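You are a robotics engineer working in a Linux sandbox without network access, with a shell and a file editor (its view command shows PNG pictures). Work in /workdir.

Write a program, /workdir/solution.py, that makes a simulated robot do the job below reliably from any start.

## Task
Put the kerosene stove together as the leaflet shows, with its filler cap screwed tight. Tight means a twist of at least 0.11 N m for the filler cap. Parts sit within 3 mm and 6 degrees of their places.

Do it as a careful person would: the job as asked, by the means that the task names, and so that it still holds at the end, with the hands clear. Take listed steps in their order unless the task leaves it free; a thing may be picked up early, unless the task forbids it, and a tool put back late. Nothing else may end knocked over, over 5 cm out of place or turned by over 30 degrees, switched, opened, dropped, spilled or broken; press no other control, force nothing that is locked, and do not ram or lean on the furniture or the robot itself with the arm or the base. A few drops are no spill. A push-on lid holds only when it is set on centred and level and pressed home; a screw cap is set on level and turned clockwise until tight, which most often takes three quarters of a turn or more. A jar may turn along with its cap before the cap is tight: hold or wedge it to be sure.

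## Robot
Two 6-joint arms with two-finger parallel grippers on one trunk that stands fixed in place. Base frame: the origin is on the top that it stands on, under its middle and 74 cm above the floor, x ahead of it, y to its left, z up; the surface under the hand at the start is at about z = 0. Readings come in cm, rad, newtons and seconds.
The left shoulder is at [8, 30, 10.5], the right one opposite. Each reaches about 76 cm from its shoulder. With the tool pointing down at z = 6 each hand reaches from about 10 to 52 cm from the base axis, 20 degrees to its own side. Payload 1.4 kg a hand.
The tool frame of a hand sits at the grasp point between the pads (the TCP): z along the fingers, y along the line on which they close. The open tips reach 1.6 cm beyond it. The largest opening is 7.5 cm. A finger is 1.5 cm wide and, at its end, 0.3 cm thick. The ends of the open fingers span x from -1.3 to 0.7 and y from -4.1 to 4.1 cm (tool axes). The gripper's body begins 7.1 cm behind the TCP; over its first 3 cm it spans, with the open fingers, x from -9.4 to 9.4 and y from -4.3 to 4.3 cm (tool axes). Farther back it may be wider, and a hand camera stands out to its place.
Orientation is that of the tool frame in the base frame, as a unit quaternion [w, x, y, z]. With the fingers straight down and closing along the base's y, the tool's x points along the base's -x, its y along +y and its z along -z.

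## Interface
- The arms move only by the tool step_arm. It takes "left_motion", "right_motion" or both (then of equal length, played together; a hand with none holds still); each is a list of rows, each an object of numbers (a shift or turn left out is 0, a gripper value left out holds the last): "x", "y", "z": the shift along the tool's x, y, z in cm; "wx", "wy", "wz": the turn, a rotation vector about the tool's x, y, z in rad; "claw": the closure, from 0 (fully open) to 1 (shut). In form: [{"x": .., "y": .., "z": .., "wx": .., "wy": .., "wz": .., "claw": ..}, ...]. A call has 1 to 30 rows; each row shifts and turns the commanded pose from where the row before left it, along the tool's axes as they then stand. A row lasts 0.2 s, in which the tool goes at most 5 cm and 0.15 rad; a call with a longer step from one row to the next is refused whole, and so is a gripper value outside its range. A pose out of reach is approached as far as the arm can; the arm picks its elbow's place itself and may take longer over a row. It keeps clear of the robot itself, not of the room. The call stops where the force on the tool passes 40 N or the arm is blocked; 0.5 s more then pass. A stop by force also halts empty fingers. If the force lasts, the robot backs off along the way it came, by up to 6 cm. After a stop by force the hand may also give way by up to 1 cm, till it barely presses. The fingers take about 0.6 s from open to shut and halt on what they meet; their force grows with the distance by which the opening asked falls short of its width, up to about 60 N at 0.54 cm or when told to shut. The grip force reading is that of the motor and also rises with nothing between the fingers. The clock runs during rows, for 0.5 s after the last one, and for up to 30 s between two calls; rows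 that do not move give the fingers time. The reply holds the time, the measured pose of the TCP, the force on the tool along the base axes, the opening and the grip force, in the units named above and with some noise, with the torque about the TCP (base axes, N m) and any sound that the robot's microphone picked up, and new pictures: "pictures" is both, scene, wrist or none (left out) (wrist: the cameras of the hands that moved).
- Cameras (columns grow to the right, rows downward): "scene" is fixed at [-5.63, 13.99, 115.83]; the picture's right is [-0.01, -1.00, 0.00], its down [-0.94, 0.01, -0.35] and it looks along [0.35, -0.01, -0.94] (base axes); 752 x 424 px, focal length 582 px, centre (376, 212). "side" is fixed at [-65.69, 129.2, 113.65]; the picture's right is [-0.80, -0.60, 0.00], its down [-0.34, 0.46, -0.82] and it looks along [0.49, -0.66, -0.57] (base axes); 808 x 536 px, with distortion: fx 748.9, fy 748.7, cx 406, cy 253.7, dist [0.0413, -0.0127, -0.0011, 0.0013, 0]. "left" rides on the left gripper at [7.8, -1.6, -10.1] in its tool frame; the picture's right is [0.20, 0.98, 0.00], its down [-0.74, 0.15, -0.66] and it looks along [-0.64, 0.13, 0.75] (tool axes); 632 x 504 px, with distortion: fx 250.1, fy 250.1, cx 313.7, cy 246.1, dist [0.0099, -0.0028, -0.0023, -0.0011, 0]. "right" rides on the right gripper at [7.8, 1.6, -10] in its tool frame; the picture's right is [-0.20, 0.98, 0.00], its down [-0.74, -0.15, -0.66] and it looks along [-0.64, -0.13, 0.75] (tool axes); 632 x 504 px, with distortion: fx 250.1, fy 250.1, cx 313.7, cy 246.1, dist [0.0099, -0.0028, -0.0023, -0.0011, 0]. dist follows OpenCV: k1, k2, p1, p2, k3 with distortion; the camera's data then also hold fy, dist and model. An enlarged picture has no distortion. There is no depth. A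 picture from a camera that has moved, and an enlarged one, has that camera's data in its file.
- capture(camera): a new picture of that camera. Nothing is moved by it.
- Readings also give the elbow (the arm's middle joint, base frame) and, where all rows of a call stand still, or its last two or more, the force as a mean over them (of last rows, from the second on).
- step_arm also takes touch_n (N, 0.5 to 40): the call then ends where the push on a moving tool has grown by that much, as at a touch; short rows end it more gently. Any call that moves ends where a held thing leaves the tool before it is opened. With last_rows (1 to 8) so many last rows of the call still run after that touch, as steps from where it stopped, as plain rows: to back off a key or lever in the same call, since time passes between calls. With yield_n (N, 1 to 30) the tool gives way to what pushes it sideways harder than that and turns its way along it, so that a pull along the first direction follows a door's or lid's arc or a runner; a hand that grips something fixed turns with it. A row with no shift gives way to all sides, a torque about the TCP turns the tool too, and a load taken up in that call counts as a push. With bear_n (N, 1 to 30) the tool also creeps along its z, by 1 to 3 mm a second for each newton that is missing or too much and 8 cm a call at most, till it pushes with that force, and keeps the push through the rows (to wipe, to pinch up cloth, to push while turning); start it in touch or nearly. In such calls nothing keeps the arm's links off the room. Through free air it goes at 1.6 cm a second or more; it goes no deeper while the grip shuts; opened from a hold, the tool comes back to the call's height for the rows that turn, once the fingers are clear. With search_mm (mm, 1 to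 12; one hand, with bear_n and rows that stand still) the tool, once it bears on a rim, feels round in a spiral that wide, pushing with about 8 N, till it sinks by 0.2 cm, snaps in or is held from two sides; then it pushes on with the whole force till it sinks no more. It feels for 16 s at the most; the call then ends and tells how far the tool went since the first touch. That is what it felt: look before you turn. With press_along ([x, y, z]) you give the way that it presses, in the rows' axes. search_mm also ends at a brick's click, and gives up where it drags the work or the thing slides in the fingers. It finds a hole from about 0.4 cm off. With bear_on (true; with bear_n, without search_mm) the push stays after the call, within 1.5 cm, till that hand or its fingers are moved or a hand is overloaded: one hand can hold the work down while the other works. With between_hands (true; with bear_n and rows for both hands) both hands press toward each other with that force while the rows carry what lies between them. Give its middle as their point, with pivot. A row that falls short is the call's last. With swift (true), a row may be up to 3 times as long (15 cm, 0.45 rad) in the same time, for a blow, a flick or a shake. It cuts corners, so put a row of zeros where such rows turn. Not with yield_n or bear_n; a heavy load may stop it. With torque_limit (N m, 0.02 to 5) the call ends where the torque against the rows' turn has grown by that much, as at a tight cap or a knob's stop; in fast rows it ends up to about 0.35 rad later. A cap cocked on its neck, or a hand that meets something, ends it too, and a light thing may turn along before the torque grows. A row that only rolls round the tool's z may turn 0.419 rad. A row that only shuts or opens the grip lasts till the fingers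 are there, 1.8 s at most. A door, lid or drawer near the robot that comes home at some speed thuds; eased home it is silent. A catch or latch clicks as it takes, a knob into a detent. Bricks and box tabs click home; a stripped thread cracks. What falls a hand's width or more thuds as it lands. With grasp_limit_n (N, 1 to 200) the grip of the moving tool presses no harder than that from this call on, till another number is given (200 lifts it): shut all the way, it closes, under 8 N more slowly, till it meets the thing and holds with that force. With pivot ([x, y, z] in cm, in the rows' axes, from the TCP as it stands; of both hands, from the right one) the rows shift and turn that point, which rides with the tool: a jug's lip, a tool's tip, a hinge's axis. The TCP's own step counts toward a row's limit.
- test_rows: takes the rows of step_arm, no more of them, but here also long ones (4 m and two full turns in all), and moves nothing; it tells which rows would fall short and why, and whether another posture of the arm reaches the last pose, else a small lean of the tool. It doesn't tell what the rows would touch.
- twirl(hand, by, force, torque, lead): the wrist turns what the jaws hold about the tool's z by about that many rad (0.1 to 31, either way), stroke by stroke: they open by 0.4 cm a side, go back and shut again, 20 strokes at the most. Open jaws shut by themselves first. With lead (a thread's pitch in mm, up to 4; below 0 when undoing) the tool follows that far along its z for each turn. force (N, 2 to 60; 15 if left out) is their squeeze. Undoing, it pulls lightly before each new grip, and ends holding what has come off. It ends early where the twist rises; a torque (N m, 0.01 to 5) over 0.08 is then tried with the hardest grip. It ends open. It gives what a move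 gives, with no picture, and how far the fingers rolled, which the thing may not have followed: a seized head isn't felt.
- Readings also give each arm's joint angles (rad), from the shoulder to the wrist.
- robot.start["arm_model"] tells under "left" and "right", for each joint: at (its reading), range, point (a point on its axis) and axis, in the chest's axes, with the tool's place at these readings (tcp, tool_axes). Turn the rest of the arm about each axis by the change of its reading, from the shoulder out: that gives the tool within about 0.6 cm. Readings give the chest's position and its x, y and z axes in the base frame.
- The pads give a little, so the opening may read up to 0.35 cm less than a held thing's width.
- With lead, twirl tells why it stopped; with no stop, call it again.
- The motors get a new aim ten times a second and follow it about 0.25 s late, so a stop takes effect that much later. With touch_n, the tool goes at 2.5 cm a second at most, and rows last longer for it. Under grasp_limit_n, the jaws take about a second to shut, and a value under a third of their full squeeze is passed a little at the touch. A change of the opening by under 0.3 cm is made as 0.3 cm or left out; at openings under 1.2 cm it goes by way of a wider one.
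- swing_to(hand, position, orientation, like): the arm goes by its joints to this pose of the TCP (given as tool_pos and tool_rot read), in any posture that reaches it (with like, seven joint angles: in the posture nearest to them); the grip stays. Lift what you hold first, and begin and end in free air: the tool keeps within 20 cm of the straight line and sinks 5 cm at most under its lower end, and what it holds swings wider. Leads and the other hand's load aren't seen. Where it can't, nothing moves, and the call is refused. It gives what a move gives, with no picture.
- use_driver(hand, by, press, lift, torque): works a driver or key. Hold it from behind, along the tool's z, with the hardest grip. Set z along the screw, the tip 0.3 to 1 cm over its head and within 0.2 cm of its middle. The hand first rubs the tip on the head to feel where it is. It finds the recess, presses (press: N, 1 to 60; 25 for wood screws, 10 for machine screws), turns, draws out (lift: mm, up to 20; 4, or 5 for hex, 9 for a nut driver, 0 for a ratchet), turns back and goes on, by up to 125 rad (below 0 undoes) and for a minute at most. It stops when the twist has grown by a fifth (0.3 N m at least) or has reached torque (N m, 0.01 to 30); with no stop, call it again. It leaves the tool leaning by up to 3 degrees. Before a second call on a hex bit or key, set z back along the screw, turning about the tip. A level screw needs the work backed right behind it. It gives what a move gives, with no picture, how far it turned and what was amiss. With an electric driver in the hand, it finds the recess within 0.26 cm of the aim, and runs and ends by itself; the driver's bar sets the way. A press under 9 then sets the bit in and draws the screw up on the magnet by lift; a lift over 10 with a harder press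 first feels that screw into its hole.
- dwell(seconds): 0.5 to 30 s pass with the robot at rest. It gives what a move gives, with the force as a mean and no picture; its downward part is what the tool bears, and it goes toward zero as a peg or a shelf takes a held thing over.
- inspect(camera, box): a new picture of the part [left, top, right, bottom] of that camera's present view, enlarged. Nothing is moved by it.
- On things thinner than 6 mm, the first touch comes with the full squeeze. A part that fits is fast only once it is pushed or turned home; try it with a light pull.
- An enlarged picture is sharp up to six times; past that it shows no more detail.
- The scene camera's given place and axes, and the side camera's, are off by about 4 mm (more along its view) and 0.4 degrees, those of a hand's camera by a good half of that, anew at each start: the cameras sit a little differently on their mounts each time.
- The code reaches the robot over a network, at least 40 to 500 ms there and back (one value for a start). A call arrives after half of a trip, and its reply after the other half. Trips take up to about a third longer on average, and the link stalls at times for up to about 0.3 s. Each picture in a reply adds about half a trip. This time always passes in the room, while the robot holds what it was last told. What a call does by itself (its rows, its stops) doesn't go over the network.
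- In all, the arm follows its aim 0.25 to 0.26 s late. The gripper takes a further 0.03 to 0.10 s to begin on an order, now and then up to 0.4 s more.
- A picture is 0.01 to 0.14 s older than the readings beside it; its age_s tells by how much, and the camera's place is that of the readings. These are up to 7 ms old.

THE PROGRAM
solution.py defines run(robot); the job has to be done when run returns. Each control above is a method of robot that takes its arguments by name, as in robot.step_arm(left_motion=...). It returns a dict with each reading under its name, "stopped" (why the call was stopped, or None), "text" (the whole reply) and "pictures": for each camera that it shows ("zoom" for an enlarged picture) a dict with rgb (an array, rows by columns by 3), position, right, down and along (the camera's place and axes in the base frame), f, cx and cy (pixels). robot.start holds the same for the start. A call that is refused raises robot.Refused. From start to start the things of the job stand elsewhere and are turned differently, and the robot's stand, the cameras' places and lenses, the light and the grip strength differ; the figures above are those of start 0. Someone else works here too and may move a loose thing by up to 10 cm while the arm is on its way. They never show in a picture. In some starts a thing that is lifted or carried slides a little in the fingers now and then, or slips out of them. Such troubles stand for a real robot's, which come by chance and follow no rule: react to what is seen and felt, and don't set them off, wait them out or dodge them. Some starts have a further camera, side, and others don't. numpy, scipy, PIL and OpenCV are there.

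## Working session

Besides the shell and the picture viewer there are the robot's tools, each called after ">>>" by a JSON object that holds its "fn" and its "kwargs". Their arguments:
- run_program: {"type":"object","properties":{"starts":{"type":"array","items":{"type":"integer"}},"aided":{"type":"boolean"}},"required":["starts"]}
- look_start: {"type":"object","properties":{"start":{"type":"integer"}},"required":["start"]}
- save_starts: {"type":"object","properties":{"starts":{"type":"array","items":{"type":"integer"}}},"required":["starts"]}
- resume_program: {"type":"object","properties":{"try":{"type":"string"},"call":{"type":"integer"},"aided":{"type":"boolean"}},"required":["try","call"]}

Start 0 reads:
t: 0.0
left_tool_pos: [39.2, 29.54, 12.2]
left_tool_rot: [-0.012, -0.001, 1.0, -0.004]
left_force: [-1.7, -0.9, -0.7]
left_wrist_torque: [-0.01, -0.02, 0.03]
left_grip_width: 7.5
left_finger_force: 0.0
left_joint angles: [0.009, 0.431, 0.0, 1.314, 1.421, 1.564, 0.01]
left_elbow: [18.99, 29.92, 34.5]
right_tool_pos: [39.2, -29.53, 12.53]
right_tool_rot: [-0.017, -0.002, 1.0, 0.004]
right_force: [0.3, 0.4, -0.1]
right_wrist_torque: [-0.01, 0.01, 0.02]
right_grip_width: 7.5
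right_finger_force: 0.2
right_joint angles: [0.009, 0.443, 0.0, 1.288, 1.447, 1.562, 0.005]
right_elbow: [19.32, -29.9, 34.38]
chest position: [0.02, -0.0, 10.5]
chest axes: [[1.0, 0.0, 0.0], [0.0, 1.0, 0.0], [0.0, 0.0, 1.0]]
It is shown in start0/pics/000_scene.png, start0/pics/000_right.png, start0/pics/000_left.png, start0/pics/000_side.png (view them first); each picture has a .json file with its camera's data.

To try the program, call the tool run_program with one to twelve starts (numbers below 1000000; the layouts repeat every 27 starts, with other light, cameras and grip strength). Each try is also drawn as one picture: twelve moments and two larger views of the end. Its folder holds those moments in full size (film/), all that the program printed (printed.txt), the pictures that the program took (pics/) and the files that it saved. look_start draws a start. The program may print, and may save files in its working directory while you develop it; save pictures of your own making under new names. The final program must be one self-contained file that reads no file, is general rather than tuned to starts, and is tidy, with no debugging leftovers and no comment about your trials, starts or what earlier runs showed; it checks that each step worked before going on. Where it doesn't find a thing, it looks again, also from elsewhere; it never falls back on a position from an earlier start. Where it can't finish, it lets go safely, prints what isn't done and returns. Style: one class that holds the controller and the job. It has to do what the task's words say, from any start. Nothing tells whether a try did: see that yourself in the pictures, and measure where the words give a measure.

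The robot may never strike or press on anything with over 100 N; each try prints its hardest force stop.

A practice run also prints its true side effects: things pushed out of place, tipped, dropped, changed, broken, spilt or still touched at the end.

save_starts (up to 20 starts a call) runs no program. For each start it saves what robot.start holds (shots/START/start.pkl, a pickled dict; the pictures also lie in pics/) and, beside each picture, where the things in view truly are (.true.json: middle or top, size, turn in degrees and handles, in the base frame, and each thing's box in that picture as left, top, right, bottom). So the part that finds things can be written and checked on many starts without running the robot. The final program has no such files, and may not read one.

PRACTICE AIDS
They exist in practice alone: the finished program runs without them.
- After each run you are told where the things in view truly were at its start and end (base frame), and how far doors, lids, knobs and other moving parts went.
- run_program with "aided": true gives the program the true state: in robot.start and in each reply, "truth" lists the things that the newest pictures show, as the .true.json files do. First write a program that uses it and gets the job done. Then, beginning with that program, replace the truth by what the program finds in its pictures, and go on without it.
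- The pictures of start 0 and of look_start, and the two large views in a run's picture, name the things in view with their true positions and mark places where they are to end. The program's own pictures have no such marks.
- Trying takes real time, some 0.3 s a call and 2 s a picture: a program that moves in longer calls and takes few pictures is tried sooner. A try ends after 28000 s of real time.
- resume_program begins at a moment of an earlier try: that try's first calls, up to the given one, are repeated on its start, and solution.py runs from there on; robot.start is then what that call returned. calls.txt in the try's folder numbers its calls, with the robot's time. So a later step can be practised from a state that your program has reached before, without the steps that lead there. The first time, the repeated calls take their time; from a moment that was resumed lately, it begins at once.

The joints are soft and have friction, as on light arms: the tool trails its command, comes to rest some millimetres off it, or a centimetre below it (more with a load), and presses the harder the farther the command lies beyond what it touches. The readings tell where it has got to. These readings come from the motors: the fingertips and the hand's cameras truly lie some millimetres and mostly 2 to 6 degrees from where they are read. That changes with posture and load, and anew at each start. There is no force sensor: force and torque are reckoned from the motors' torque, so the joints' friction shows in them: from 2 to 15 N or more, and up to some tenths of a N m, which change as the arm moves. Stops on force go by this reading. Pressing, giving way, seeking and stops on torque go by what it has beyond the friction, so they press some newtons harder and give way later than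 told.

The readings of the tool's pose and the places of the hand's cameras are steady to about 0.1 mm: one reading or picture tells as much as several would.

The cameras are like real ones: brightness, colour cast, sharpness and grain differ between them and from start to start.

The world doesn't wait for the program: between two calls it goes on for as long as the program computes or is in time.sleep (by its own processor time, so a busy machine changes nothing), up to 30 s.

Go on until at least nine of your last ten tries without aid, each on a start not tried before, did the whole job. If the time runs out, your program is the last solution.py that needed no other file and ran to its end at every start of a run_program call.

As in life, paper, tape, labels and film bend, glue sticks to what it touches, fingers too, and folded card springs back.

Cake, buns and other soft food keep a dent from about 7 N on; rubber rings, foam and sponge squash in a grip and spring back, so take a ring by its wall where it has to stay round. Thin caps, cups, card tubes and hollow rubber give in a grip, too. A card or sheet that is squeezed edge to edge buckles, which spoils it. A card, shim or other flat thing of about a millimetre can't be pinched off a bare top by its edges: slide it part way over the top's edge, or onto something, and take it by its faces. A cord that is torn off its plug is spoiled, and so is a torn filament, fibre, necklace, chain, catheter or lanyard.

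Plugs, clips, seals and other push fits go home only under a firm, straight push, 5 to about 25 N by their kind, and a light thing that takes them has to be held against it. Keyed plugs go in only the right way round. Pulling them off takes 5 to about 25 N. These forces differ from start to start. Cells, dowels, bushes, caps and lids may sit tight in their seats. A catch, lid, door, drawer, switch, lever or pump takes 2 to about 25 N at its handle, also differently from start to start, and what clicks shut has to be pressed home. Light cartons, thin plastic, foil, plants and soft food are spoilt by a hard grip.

```bash
cd /workdir; ls -laR . | head -50; cat start0/pics/*.json; nproc; free -g; python3 -c "import cv2, numpy, scipy; print(cv2.__version__, numpy.__version__, scipy.__version__)"
```

```text
.:
total 16
drwxr-xr-x  4 agent agent 4096 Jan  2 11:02 .
drwxr-xr-x 22 root  root  4096 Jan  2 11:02 ..
drwxr-xr-x  2 agent agent 4096 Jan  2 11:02 pics
drwxr-xr-x  3 agent agent 4096 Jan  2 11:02 start0

./pics:
total 8
drwxr-xr-x 2 agent agent 4096 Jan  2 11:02 .
drwxr-xr-x 4 agent agent 4096 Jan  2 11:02 ..

./start0:
total 12
drwxr-xr-x 3 agent agent 4096 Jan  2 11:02 .
drwxr-xr-x 4 agent agent 4096 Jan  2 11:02 ..
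drwxr-xr-x 2 agent agent 4096 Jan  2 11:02 pics

./start0/pics:
total 1896
drwxr-xr-x 2 agent agent   4096 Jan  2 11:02 .
drwxr-xr-x 3 agent agent   4096 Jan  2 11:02 ..
-rw-r--r-- 1 agent agent    275 Jan  1  1970 000_left.json
-rw-r--r-- 1 agent agent 482897 Jan  1  1970 000_left.png
-rw-r--r-- 1 agent agent    275 Jan  1  1970 000_right.json
-rw-r--r-- 1 agent agent 346129 Jan  1  1970 000_right.png
-rw-r--r-- 1 agent agent    197 Jan  1  1970 000_scene.json
-rw-r--r-- 1 agent agent 448994 Jan  1  1970 000_scene.png
-rw-r--r-- 1 agent agent    274 Jan  1  1970 000_side.json
-rw-r--r-- 1 agent agent 632804 Jan  1  1970 000_side.png
{"position": [31.64, 27.92, 22.47], "right": [-0.2045, 0.9789, -0.001], "down": [0.7551, 0.1585, 0.6362], "along": [0.6229, 0.1293, -0.7715], "f": 250.1, "cx": 313.7, "cy": 246.1, "fy": 250.1, "dist": [0.0099, -0.0028, -0.0023, -0.0011, 0], "model": "radial", "age_s": 0.032}{"position": [31.65, -27.98, 22.84], "right": [0.1997, 0.9798, 0.0011], "down": [0.7622, -0.1561, 0.6282], "along": [0.6158, -0.1246, -0.778], "f": 250.1, "cx": 313.7, "cy": 246.1, "fy": 250.1, "dist": [0.0099, -0.0028, -0.0023, -0.0011, 0], "model": "radial", "age_s": 0.05}{"position": [-5.63, 13.99, 115.83], "right": [-0.0147, -0.9999, 0.0], "down": [-0.9382, 0.0138, -0.3458], "along": [0.3457, -0.0051, -0.9383], "f": 582.5, "cx": 376.0, "cy": 212.0, "age_s": 0.025}{"position": [-65.69, 129.2, 113.65], "right": [-0.8013, -0.5982, 0.0], "down": [-0.3424, 0.4587, -0.82], "along": [0.4905, -0.6571, -0.5724], "f": 748.9, "cx": 406.0, "cy": 253.7, "fy": 748.7, "dist": [0.0413, -0.0127, -0.0011, 0.0013, 0], "model": "radial", "age_s": 0.04}2
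               total        used        free      shared  buff/cache   available
Mem:               3           0           3           0           0           3
Swap:              0           0           0
4.12.0 2.3.5 1.16.1
```

View /workdir/start0/pics/000_scene.png

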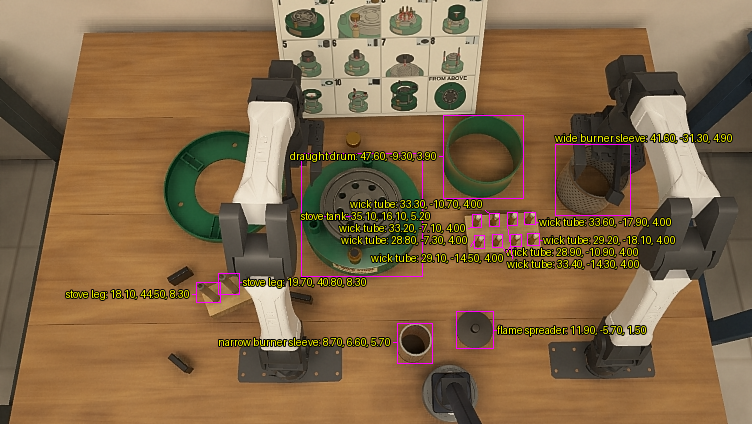

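View /workdir/start0/pics/000_right.png

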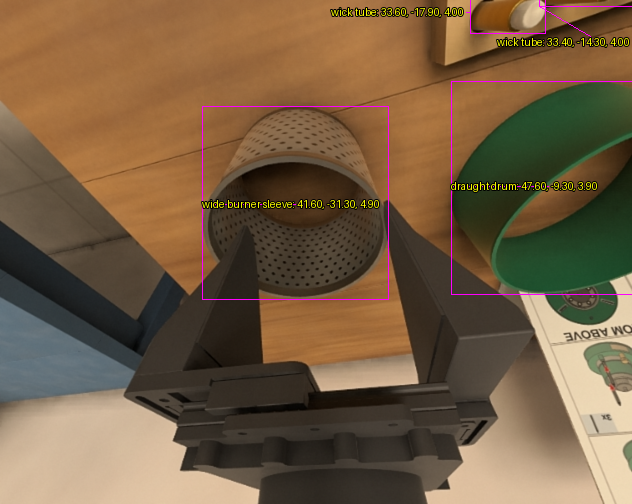

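View /workdir/start0/pics/000_left.png

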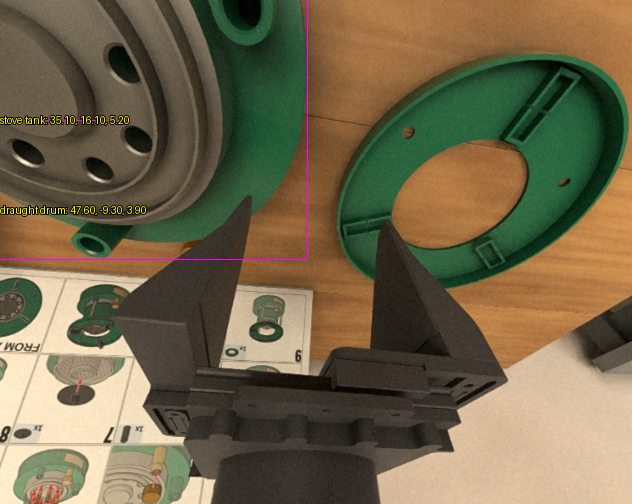

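View /workdir/start0/pics/000_side.png

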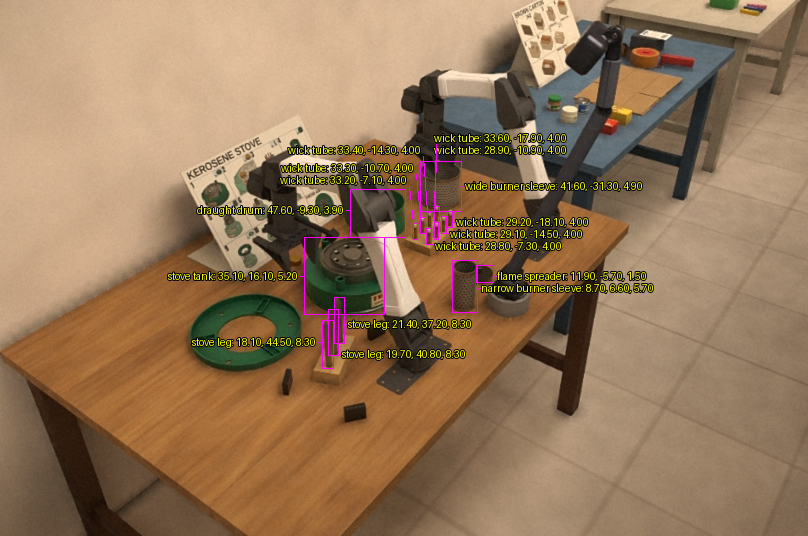

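>>> {"fn": "save_starts", "kwargs": {"starts": [0,1,2,3,4,5,6,7,8,9,10,11,12,13,14,15,16,17,18,19]}}

```text
shots/0: start.pkl, pics/000_scene.true.json, pics/000_right.true.json, pics/000_left.true.json, pics/000_side.true.json
shots/1: start.pkl, pics/000_scene.true.json, pics/000_right.true.json, pics/000_left.true.json, pics/000_side.true.json
shots/2: start.pkl, pics/000_scene.true.json, pics/000_right.true.json, pics/000_left.true.json, pics/000_side.true.json
shots/3: start.pkl, pics/000_scene.true.json, pics/000_right.true.json, pics/000_left.true.json, pics/000_side.true.json
shots/4: start.pkl, pics/000_scene.true.json, pics/000_right.true.json, pics/000_left.true.json, pics/000_side.true.json
shots/5: start.pkl, pics/000_scene.true.json, pics/000_right.true.json, pics/000_left.true.json, pics/000_side.true.json
shots/6: start.pkl, pics/000_scene.true.json, pics/000_right.true.json, pics/000_left.true.json, pics/000_side.true.json
shots/7: start.pkl, pics/000_scene.true.json, pics/000_right.true.json, pics/000_left.true.json, pics/000_side.true.json
shots/8: start.pkl, pics/000_scene.true.json, pics/000_right.true.json, pics/000_left.true.json, pics/000_side.true.json
shots/9: start.pkl, pics/000_scene.true.json, pics/000_right.true.json, pics/000_left.true.json, pics/000_side.true.json
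shots/10: start.pkl, pics/000_scene.true.json, pics/000_right.true.json, pics/000_left.true.json, pics/000_side.true.json
shots/11: start.pkl, pics/000_scene.true.json, pics/000_right.true.json, pics/000_left.true.json, pics/000_side.true.json
shots/12: start.pkl, pics/000_scene.true.json, pics/000_right.true.json, pics/000_left.true.json, pics/000_side.true.json
shots/13: start.pkl, pics/000_scene.true.json, pics/000_right.true.json, pics/000_left.true.json, pics/000_side.true.json
shots/14: start.pkl, pics/000_scene.true.json, pics/000_right.true.json, pics/000_left.true.json, pics/000_side.true.json
shots/15: start.pkl, pics/000_scene.true.json, pics/000_right.true.json, pics/000_left.true.json, pics/000_side.true.json
shots/16: start.pkl, pics/000_scene.true.json, pics/000_right.true.json, pics/000_left.true.json, pics/000_side.true.json
shots/17: start.pkl, pics/000_scene.true.json, pics/000_right.true.json, pics/000_left.true.json, pics/000_side.true.json
shots/18: start.pkl, pics/000_scene.true.json, pics/000_right.true.json, pics/000_left.true.json, pics/000_side.true.json
shots/19: start.pkl, pics/000_scene.true.json, pics/000_right.true.json, pics/000_left.true.json, pics/000_side.true.json
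```

>>> {"fn": "save_starts", "kwargs": {"starts": [20,21,22,23,24,25,26,27,28,29,30,31,32,33,34,35,36,37,38,39]}}

```text
shots/20: start.pkl, pics/000_scene.true.json, pics/000_right.true.json, pics/000_left.true.json, pics/000_side.true.json
shots/21: start.pkl, pics/000_scene.true.json, pics/000_right.true.json, pics/000_left.true.json, pics/000_side.true.json
shots/22: start.pkl, pics/000_scene.true.json, pics/000_right.true.json, pics/000_left.true.json, pics/000_side.true.json
shots/23: start.pkl, pics/000_scene.true.json, pics/000_right.true.json, pics/000_left.true.json, pics/000_side.true.json
shots/24: start.pkl, pics/000_scene.true.json, pics/000_right.true.json, pics/000_left.true.json, pics/000_side.true.json
shots/25: start.pkl, pics/000_scene.true.json, pics/000_right.true.json, pics/000_left.true.json, pics/000_side.true.json
shots/26: start.pkl, pics/000_scene.true.json, pics/000_right.true.json, pics/000_left.true.json, pics/000_side.true.json
shots/27: start.pkl, pics/000_scene.true.json, pics/000_right.true.json, pics/000_left.true.json, pics/000_side.true.json
shots/28: start.pkl, pics/000_scene.true.json, pics/000_right.true.json, pics/000_left.true.json, pics/000_side.true.json
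shots/29: start.pkl, pics/000_scene.true.json, pics/000_right.true.json, pics/000_left.true.json, pics/000_side.true.json
shots/30: start.pkl, pics/000_scene.true.json, pics/000_right.true.json, pics/000_left.true.json, pics/000_side.true.json
shots/31: start.pkl, pics/000_scene.true.json, pics/000_right.true.json, pics/000_left.true.json, pics/000_side.true.json
shots/32: start.pkl, pics/000_scene.true.json, pics/000_right.true.json, pics/000_left.true.json, pics/000_side.true.json
shots/33: start.pkl, pics/000_scene.true.json, pics/000_right.true.json, pics/000_left.true.json, pics/000_side.true.json
shots/34: start.pkl, pics/000_scene.true.json, pics/000_right.true.json, pics/000_left.true.json, pics/000_side.true.json
shots/35: start.pkl, pics/000_scene.true.json, pics/000_right.true.json, pics/000_left.true.json, pics/000_side.true.json
shots/36: start.pkl, pics/000_scene.true.json, pics/000_right.true.json, pics/000_left.true.json, pics/000_side.true.json
shots/37: start.pkl, pics/000_scene.true.json, pics/000_right.true.json, pics/000_left.true.json, pics/000_side.true.json
shots/38: start.pkl, pics/000_scene.true.json, pics/000_right.true.json, pics/000_left.true.json, pics/000_side.true.json
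shots/39: start.pkl, pics/000_scene.true.json, pics/000_right.true.json, pics/000_left.true.json, pics/000_side.true.json
```

```bash
cd /workdir; ls -R shots/0; for f in shots/0/pics/*.true.json; do echo $f; cat $f; echo; done; python3 -c "
import pickle,pprint
d=pickle.load(open('shots/0/start.pkl','rb'))
for k,v in d.items():
    if k=='pictures':
        for c,p in v.items(): print(c,{a:(b if a!='rgb' else b.shape) for a,b in p.items()})
    else: print(k,repr(v))
"
```

```text
shots/0:
pics
start.pkl

shots/0/pics:
000_left.json
000_left.png
000_left.true.json
000_right.json
000_right.png
000_right.true.json
000_scene.json
000_scene.png
000_scene.true.json
000_side.json
000_side.png
000_side.true.json
shots/0/pics/000_left.true.json
{"time_s": 0.0, "things": [{"name": "stove tank", "centre": [35.1, 16.1, 5.2], "size": [24.0, 24.0, 10.4], "yaw": -97.0, "tilt": 0, "foot_top_z": [0.0, 10.4], "box": [-21, -22, 307, 259]}, {"name": "wick tube", "centre": [28.8, -7.3, 4.0], "size": [1.2, 1.2, 6.3], "yaw": -88.0, "tilt": 0, "foot_top_z": [0.8, 7.1]}, {"name": "wick tube", "centre": [28.9, -10.9, 4.0], "size": [1.2, 1.2, 6.3], "yaw": -88.0, "tilt": 0, "foot_top_z": [0.8, 7.1]}, {"name": "wick tube", "centre": [29.1, -14.5, 4.0], "size": [1.2, 1.2, 6.3], "yaw": -88.0, "tilt": 0, "foot_top_z": [0.8, 7.1]}, {"name": "wick tube", "centre": [29.2, -18.1, 4.0], "size": [1.2, 1.2, 6.3], "yaw": -88.0, "tilt": 0, "foot_top_z": [0.8, 7.1]}, {"name": "wick tube", "centre": [33.2, -7.1, 4.0], "size": [1.2, 1.2, 6.3], "yaw": -88.0, "tilt": 0, "foot_top_z": [0.8, 7.1]}, {"name": "wick tube", "centre": [33.3, -10.7, 4.0], "size": [1.2, 1.2, 6.3], "yaw": -88.0, "tilt": 0, "foot_top_z": [0.8, 7.1]}, {"name": "wick tube", "centre": [33.4, -14.3, 4.0], "size": [1.2, 1.2, 6.3], "yaw": -88.0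, "tilt": 0, "foot_top_z": [0.8, 7.1]}, {"name": "wick tube", "centre": [33.6, -17.9, 4.0], "size": [1.2, 1.2, 6.3], "yaw": -88.0, "tilt": 0, "foot_top_z": [0.8, 7.1]}, {"name": "draught drum", "centre": [47.6, -9.3, 3.9], "size": [15.6, 15.6, 7.8], "yaw": -84.0, "tilt": 0, "foot_top_z": [0.0, 7.8], "box": [-20, 193, -12, 228]}, {"name": "wide burner sleeve", "centre": [41.6, -31.3, 4.9], "size": [11.9, 11.9, 9.8], "yaw": 95.0, "tilt": 0, "foot_top_z": [0.0, 9.8]}, {"name": "narrow burner sleeve", "centre": [8.7, 6.6, 5.7], "size": [5.7, 5.7, 11.4], "yaw": 82.0, "tilt": 0, "foot_top_z": [0.0, 11.4]}, {"name": "flame spreader", "centre": [11.9, -5.7, 1.5], "size": [7.2, 7.2, 3.0], "yaw": 69.0, "tilt": 0, "foot_top_z": [0.0, 3.0]}, {"name": "stove leg", "centre": [18.1, 44.5, 8.3], "size": [1.4, 1.4, 14.9], "yaw": -66.0, "tilt": 0, "foot_top_z": [0.8, 15.7]}, {"name": "stove leg", "centre": [19.7, 40.8, 8.3], "size": [1.4, 1.4, 14.9], "yaw": -66.0, "tilt": 0, "foot_top_z": [0.8, 15.7]}, {"name": "stove leg", "centre": [21.4, 37.2, 8.3], "size": [1.4, 1.4, 14.9], "yaw": -66.0, "tilt": 0, "foot_top_z": [0.8, 15.7]}]}
shots/0/pics/000_right.true.json
{"time_s": 0.0, "things": [{"name": "stove tank", "centre": [35.1, 16.1, 5.2], "size": [24.0, 24.0, 10.4], "yaw": -97.0, "tilt": 0, "foot_top_z": [0.0, 10.4]}, {"name": "wick tube", "centre": [28.8, -7.3, 4.0], "size": [1.2, 1.2, 6.3], "yaw": -88.0, "tilt": 0, "foot_top_z": [0.8, 7.1]}, {"name": "wick tube", "centre": [28.9, -10.9, 4.0], "size": [1.2, 1.2, 6.3], "yaw": -88.0, "tilt": 0, "foot_top_z": [0.8, 7.1]}, {"name": "wick tube", "centre": [29.1, -14.5, 4.0], "size": [1.2, 1.2, 6.3], "yaw": -88.0, "tilt": 0, "foot_top_z": [0.8, 7.1]}, {"name": "wick tube", "centre": [29.2, -18.1, 4.0], "size": [1.2, 1.2, 6.3], "yaw": -88.0,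 "tilt": 0, "foot_top_z": [0.8, 7.1]}, {"name": "wick tube", "centre": [33.2, -7.1, 4.0], "size": [1.2, 1.2, 6.3], "yaw": -88.0, "tilt": 0, "foot_top_z": [0.8, 7.1]}, {"name": "wick tube", "centre": [33.3, -10.7, 4.0], "size": [1.2, 1.2, 6.3], "yaw": -88.0, "tilt": 0, "foot_top_z": [0.8, 7.1]}, {"name": "wick tube", "centre": [33.4, -14.3, 4.0], "size": [1.2, 1.2, 6.3], "yaw": -88.0, "tilt": 0, "foot_top_z": [0.8, 7.1], "box": [539, -21, 641, 6]}, {"name": "wick tube", "centre": [33.6, -17.9, 4.0], "size": [1.2, 1.2, 6.3], "yaw": -88.0, "tilt": 0, "foot_top_z": [0.8, 7.1], "box": [470, -3, 545, 33]}, {"name": "draught drum", "centre": [47.6, -9.3, 3.9], "size": [15.6, 15.6, 7.8], "yaw": -84.0, "tilt": 0, "foot_top_z": [0.0, 7.8], "box": [451, 81, 645, 294]}, {"name": "wide burner sleeve", "centre": [41.6, -31.3, 4.9], "size": [11.9, 11.9, 9.8], "yaw": 95.0, "tilt": 0, "foot_top_z": [0.0, 9.8], "box": [202, 106, 388, 299]}, {"name": "narrow burner sleeve", "centre": [8.7, 6.6, 5.7], "size": [5.7, 5.7, 11.4], "yaw": 82.0, "tilt": 0, "foot_top_z": [0.0, 11.4]}, {"name": "flame spreader", "centre": [11.9, -5.7, 1.5], "size": [7.2, 7.2, 3.0], "yaw": 69.0, "tilt": 0, "foot_top_z": [0.0, 3.0]}, {"name": "stove leg", "centre": [18.1, 44.5, 8.3], "size": [1.4, 1.4, 14.9], "yaw": -66.0, "tilt": 0, "foot_top_z": [0.8, 15.7]}, {"name": "stove leg", "centre": [19.7, 40.8, 8.3], "size": [1.4, 1.4, 14.9], "yaw": -66.0, "tilt": 0, "foot_top_z": [0.8, 15.7]}, {"name": "stove leg", "centre": [21.4, 37.2, 8.3], "size": [1.4, 1.4, 14.9], "yaw": -66.0, "tilt": 0, "foot_top_z": [0.8, 15.7]}]}
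shots/0/pics/000_scene.true.json
{"time_s": 0.0, "things": [{"name": "stove tank", "centre": [35.1, 16.1, 5.2], "size": [24.0, 24.0, 10.4], "yaw": -97.0, "tilt": 0, "foot_top_z": [0.0, 10.4], "box": [301, 153, 422, 276]}, {"name": "wick tube", "centre": [28.8, -7.3, 4.0], "size": [1.2, 1.2, 6.3], "yaw": -88.0, "tilt": 0, "foot_top_z": [0.8, 7.1], "box": [474, 235, 484, 248]}, {"name": "wick tube", "centre": [28.9, -10.9, 4.0], "size": [1.2, 1.2, 6.3], "yaw": -88.0, "tilt": 0, "foot_top_z": [0.8, 7.1], "box": [492, 234, 502, 247]}, {"name": "wick tube", "centre": [29.1, -14.5, 4.0], "size": [1.2, 1.2, 6.3], "yaw": -88.0, "tilt": 0, "foot_top_z": [0.8, 7.1], "box": [510, 234, 521, 246]}, {"name": "wick tube", "centre": [29.2, -18.1, 4.0], "size": [1.2, 1.2, 6.3], "yaw": -88.0, "tilt": 0, "foot_top_z": [0.8, 7.1], "box": [527, 233, 539, 245]}, {"name": "wick tube", "centre": [33.2, -7.1, 4.0], "size": [1.2, 1.2, 6.3], "yaw": -88.0, "tilt": 0, "foot_top_z": [0.8, 7.1], "box": [472, 214, 481, 227]}, {"name": "wick tube", "centre": [33.3, -10.7, 4.0], "size": [1.2, 1.2, 6.3], "yaw": -88.0, "tilt": 0, "foot_top_z": [0.8, 7.1], "box": [489, 213, 499, 226]}, {"name": "wick tube", "centre": [33.4, -14.3, 4.0], "size": [1.2, 1.2, 6.3], "yaw": -88.0, "tilt": 0, "foot_top_z": [0.8, 7.1], "box": [507, 212, 517, 225]}, {"name": "wick tube", "centre": [33.6, -17.9, 4.0], "size": [1.2, 1.2, 6.3], "yaw": -88.0, "tilt": 0, "foot_top_z": [0.8, 7.1], "box": [524, 212, 535, 224]}, {"name": "draught drum", "centre": [47.6, -9.3, 3.9], "size": [15.6, 15.6, 7.8], "yaw": -84.0, "tilt": 0, "foot_top_z": [0.0, 7.8], "box": [443, 115, 523, 198]}, {"name": "wide burner sleeve", "centre": [41.6, -31.3, 4.9], "size": [11.9, 11.9, 9.8], "yaw": 95.0, "tilt": 0, "foot_top_z": [0.0, 9.8], "box": [555, 144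, 630, 215]}, {"name": "narrow burner sleeve", "centre": [8.7, 6.6, 5.7], "size": [5.7, 5.7, 11.4], "yaw": 82.0, "tilt": 0, "foot_top_z": [0.0, 11.4], "box": [397, 323, 432, 363]}, {"name": "flame spreader", "centre": [11.9, -5.7, 1.5], "size": [7.2, 7.2, 3.0], "yaw": 69.0, "tilt": 0, "foot_top_z": [0.0, 3.0], "box": [456, 311, 493, 348]}, {"name": "stove leg", "centre": [18.1, 44.5, 8.3], "size": [1.4, 1.4, 14.9], "yaw": -66.0, "tilt": 0, "foot_top_z": [0.8, 15.7], "box": [196, 282, 220, 302]}, {"name": "stove leg", "centre": [19.7, 40.8, 8.3], "size": [1.4, 1.4, 14.9], "yaw": -66.0, "tilt": 0, "foot_top_z": [0.8, 15.7], "box": [218, 273, 239, 294]}, {"name": "stove leg", "centre": [21.4, 37.2, 8.3], "size": [1.4, 1.4, 14.9], "yaw": -66.0, "tilt": 0, "foot_top_z": [0.8, 15.7]}]}
shots/0/pics/000_side.true.json
{"time_s": 0.0, "things": [{"name": "stove tank", "centre": [35.1, 16.1, 5.2], "size": [24.0, 24.0, 10.4], "yaw": -97.0, "tilt": 0, "foot_top_z": [0.0, 10.4], "box": [304, 237, 384, 314]}, {"name": "wick tube", "centre": [28.8, -7.3, 4.0], "size": [1.2, 1.2, 6.3], "yaw": -88.0, "tilt": 0, "foot_top_z": [0.8, 7.1], "box": [426, 228, 431, 244]}, {"name": "wick tube", "centre": [28.9, -10.9, 4.0], "size": [1.2, 1.2, 6.3], "yaw": -88.0, "tilt": 0, "foot_top_z": [0.8, 7.1], "box": [434, 222, 438, 239]}, {"name": "wick tube", "centre": [29.1, -14.5, 4.0], "size": [1.2, 1.2, 6.3], "yaw": -88.0, "tilt": 0, "foot_top_z": [0.8, 7.1], "box": [441, 216, 446, 233]}, {"name": "wick tube", "centre": [29.2, -18.1, 4.0], "size": [1.2, 1.2, 6.3], "yaw": -88.0, "tilt": 0, "foot_top_z": [0.8, 7.1], "box": [447, 211, 452, 227]}, {"name": "wick tube", "centre": [33.2, -7.1, 4.0], "size": [1.2, 1.2, 6.3], "yaw": -88.0, "tilt": 0, "foot_top_z": [0.8, 7.1], "box": [413, 223, 417, 239]}, {"name":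 "wick tube", "centre": [33.3, -10.7, 4.0], "size": [1.2, 1.2, 6.3], "yaw": -88.0, "tilt": 0, "foot_top_z": [0.8, 7.1], "box": [420, 217, 425, 233]}, {"name": "wick tube", "centre": [33.4, -14.3, 4.0], "size": [1.2, 1.2, 6.3], "yaw": -88.0, "tilt": 0, "foot_top_z": [0.8, 7.1], "box": [427, 212, 431, 228]}, {"name": "wick tube", "centre": [33.6, -17.9, 4.0], "size": [1.2, 1.2, 6.3], "yaw": -88.0, "tilt": 0, "foot_top_z": [0.8, 7.1], "box": [434, 206, 439, 222]}, {"name": "draught drum", "centre": [47.6, -9.3, 3.9], "size": [15.6, 15.6, 7.8], "yaw": -84.0, "tilt": 0, "foot_top_z": [0.0, 7.8], "box": [350, 189, 405, 237]}, {"name": "wide burner sleeve", "centre": [41.6, -31.3, 4.9], "size": [11.9, 11.9, 9.8], "yaw": 95.0, "tilt": 0, "foot_top_z": [0.0, 9.8], "box": [420, 161, 461, 211]}, {"name": "narrow burner sleeve", "centre": [8.7, 6.6, 5.7], "size": [5.7, 5.7, 11.4], "yaw": 82.0, "tilt": 0, "foot_top_z": [0.0, 11.4], "box": [452, 260, 477, 312]}, {"name": "flame spreader", "centre": [11.9, -5.7, 1.5], "size": [7.2, 7.2, 3.0], "yaw": 69.0, "tilt": 0, "foot_top_z": [0.0, 3.0], "box": [476, 265, 493, 282]}, {"name": "stove leg", "centre": [18.1, 44.5, 8.3], "size": [1.4, 1.4, 14.9], "yaw": -66.0, "tilt": 0, "foot_top_z": [0.8, 15.7], "box": [322, 320, 333, 368]}, {"name": "stove leg", "centre": [19.7, 40.8, 8.3], "size": [1.4, 1.4, 14.9], "yaw": -66.0, "tilt": 0, "foot_top_z": [0.8, 15.7], "box": [328, 309, 338, 355]}, {"name": "stove leg", "centre": [21.4, 37.2, 8.3], "size": [1.4, 1.4, 14.9], "yaw": -66.0, "tilt": 0, "foot_top_z": [0.8, 15.7], "box": [334, 297, 344, 343]}]}
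stopped None
text 't: 0.0\nleft_tool_pos: [39.2, 29.54, 12.2]\nleft_tool_rot: [-0.012, -0.001, 1.0, -0.004]\nleft_force: [-1.7, -0.9, -0.7]\nleft_wrist_torque: [-0.01, -0.02, 0.03]\nleft_grip_width: 7.5\nleft_finger_force: 0.0\nleft_joint angles: [0.009, 0.431, 0.0, 1.314, 1.421, 1.564, 0.01]\nleft_elbow: [18.99, 29.92, 34.5]\nright_tool_pos: [39.2, -29.53, 12.53]\nright_tool_rot: [-0.017, -0.002, 1.0, 0.004]\nright_force: [0.3, 0.4, -0.1]\nright_wrist_torque: [-0.01, 0.01, 0.02]\nright_grip_width: 7.5\nright_finger_force: 0.2\nright_joint angles: [0.009, 0.443, 0.0, 1.288, 1.447, 1.562, 0.005]\nright_elbow: [19.32, -29.9, 34.38]\nchest position: [0.02, -0.0, 10.5]\nchest axes: [[1.0, 0.0, 0.0], [0.0, 1.0, 0.0], [0.0, 0.0, 1.0]]'
t 0.0
left_tool_pos [39.2, 29.54, 12.2]
left_tool_rot [-0.012, -0.001, 1.0, -0.004]
left_force [-1.7, -0.9, -0.7]
left_wrist_torque [-0.01, -0.02, 0.03]
left_grip_width 7.5
left_finger_force 0.0
left_joint angles [0.009, 0.431, 0.0, 1.314, 1.421, 1.564, 0.01]
left_elbow [18.99, 29.92, 34.5]
right_tool_pos [39.2, -29.53, 12.53]
right_tool_rot [-0.017, -0.002, 1.0, 0.004]
right_force [0.3, 0.4, -0.1]
right_wrist_torque [-0.01, 0.01, 0.02]
right_grip_width 7.5
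right_finger_force 0.2
right_joint angles [0.009, 0.443, 0.0, 1.288, 1.447, 1.562, 0.005]
right_elbow [19.32, -29.9, 34.38]
chest position [0.02, -0.0, 10.5]
chest axes [[1.0, 0.0, 0.0], [0.0, 1.0, 0.0], [0.0, 0.0, 1.0]]
scene {'position': array([ -5.63,  13.99, 115.83]), 'right': array([-0.0147, -0.9999,  0.    ]), 'down': array([-0.9382,  0.0138, -0.3458]), 'along': array([ 0.3457, -0.0051, -0.9383]), 'f': 582.5, 'cx': 376.0, 'cy': 212.0, 'age_s': 0.025, 'rgb': (424, 752, 3)}
right {'position': array([ 31.65, -27.98,  22.84]), 'right': array([0.1997, 0.9798, 0.0011]), 'down': array([ 0.7622, -0.1561,  0.6282]), 'along': array([ 0.6158, -0.1246, -0.778 ]), 'f': 250.1, 'cx': 313.7, 'cy': 246.1, 'fy': 250.1, 'dist': array([ 0.0099, -0.0028, -0.0023, -0.0011,  0.    ]), 'model': 'radial', 'age_s': 0.05, 'rgb': (504, 632, 3)}
left {'position': array([31.64, 27.92, 22.47]), 'right': array([-0.2045,  0.9789, -0.001 ]), 'down': array([0.7551, 0.1585, 0.6362]), 'along': array([ 0.6229,  0.1293, -0.7715]), 'f': 250.1, 'cx': 313.7, 'cy': 246.1, 'fy': 250.1, 'dist': array([ 0.0099, -0.0028, -0.0023, -0.0011,  0.    ]), 'model': 'radial', 'age_s': 0.032, 'rgb': (504, 632, 3)}
side {'position': array([-65.69, 129.2 , 113.65]), 'right': array([-0.8013, -0.5982,  0.    ]), 'down': array([-0.3424,  0.4587, -0.82  ]), 'along': array([ 0.4905, -0.6571, -0.5724]), 'f': 748.9, 'cx': 406.0, 'cy': 253.7, 'fy': 748.7, 'dist': array([ 0.0413, -0.0127, -0.0011,  0.0013,  0.    ]), 'model': 'radial', 'age_s': 0.04, 'rgb': (536, 808, 3)}
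arm_model {'left': {'at': [0.00873, 0.43145, 0.0, 1.31441, 1.42087, 1.56399, 0.01065], 'range': [[-2.58309, 3.01942], [-1.53589, 2.05949], [0.0, 0.0], [0.03491, 3.05433], [-1.53589, 1.53589], [0.03491, 3.10669], [-2.05949, 2.05949]], 'point': [[6.0, 30.0, -4.09], [8.0, 29.98, 0.0], [8.0, 29.98, 0.0], [19.04, 29.88, 23.98], [44.21, 29.66, 25.62], [47.97, 29.63, 18.13], [43.94, 29.64, 14.7]], 'axis': [[0.0, 0.0, -1.0], [0.0087, 1.0, 0.0], [0.0, 0.0, 0.0], [0.0087, 1.0, 0.0], [0.0087, 1.0, 0.0], [0.9996, -0.0087, -0.0251], [0.0252, 0.0066, 0.9997]], 'slides': [False, False, False, False, False, False, False], 'tcp': [39.21, 29.55, 1.71], 'tool_axes': [[-0.9997, -0.0019, 0.0252], [-0.002, 1.0, -0.0066], [-0.0252, -0.0066, -0.9997]]}, 'right': {'at': [0.0089, 0.44262, 0.0, 1.2877, 1.44653, 1.5619, 0.00559], 'range': [[-2.58309, 3.01942], [-1.53589, 2.05949], [0.0, 0.0], [0.03491, 3.05433], [-1.53589, 1.53589], [0.03491, 3.10669], [-2.05949, 2.05949]], 'point': [[6.0, -30.0, -4.09], [8.0, -29.98, 0.0], [8.0, -29.98, 0.0], [19.31, -29.88, 23.86], [44.45, -29.65, 25.9], [48.13, -29.62, 18.36], [44.06, -29.63, 14.97]], 'axis': [[0.0, 0.0, 1.0], [-0.009, 1.0, 0.0], [0.0, 0.0, 0.0], [-0.009, 1.0, 0.0], [-0.009, 1.0, 0.0], [-0.9993, -0.009, 0.0351], [-0.0351, 0.0086, -0.9993]], 'slides': [False, False, False, False, False, False, False], 'tcp': [39.21, -29.53, 2.04], 'tool_axes': [[-0.9994, -0.0033, 0.0351], [-0.003, 1.0, 0.0087], [-0.0351, 0.0086, -0.9993]]}}
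```

```bash
cd /workdir; mkdir -p w; cat > w/mont.py <<'E'
import sys, numpy as np, cv2
def mont(files, cols, out, scale=1.0, crop=None, labels=None):
    ims=[]
    for i,f in enumerate(files):
        im=cv2.imread(f) if isinstance(f,str) else f
        if crop: im=im[crop[1]:crop[3],crop[0]:crop[2]]
        if scale!=1: im=cv2.resize(im,None,fx=scale,fy=scale,interpolation=cv2.INTER_AREA if scale<1 else cv2.INTER_CUBIC)
        im=im.copy()
        if labels: cv2.putText(im,str(labels[i]),(4,16),0,0.55,(0,255,255),2)
        ims.append(im)
    h=max(i.shape[0] for i in ims); w=max(i.shape[1] for i in ims)
    rows=(len(ims)+cols-1)//cols
    M=np.zeros((rows*h,cols*w,3),np.uint8)
    for i,im in enumerate(ims):
        M[i//cols*h:i//cols*h+im.shape[0], i%cols*w:i%cols*w+im.shape[1]]=im
    cv2.imwrite(out,M)
E
python3 -c "
import sys; sys.path.insert(0,'w')
from mont import mont
for k in range(3):
    r=range(k*9,k*9+9)
    mont([f'shots/{i}/pics/000_scene.png' for i in r],3,f'w/m{k}.png',0.85,labels=list(r))
"
```

```text
(no output)
```

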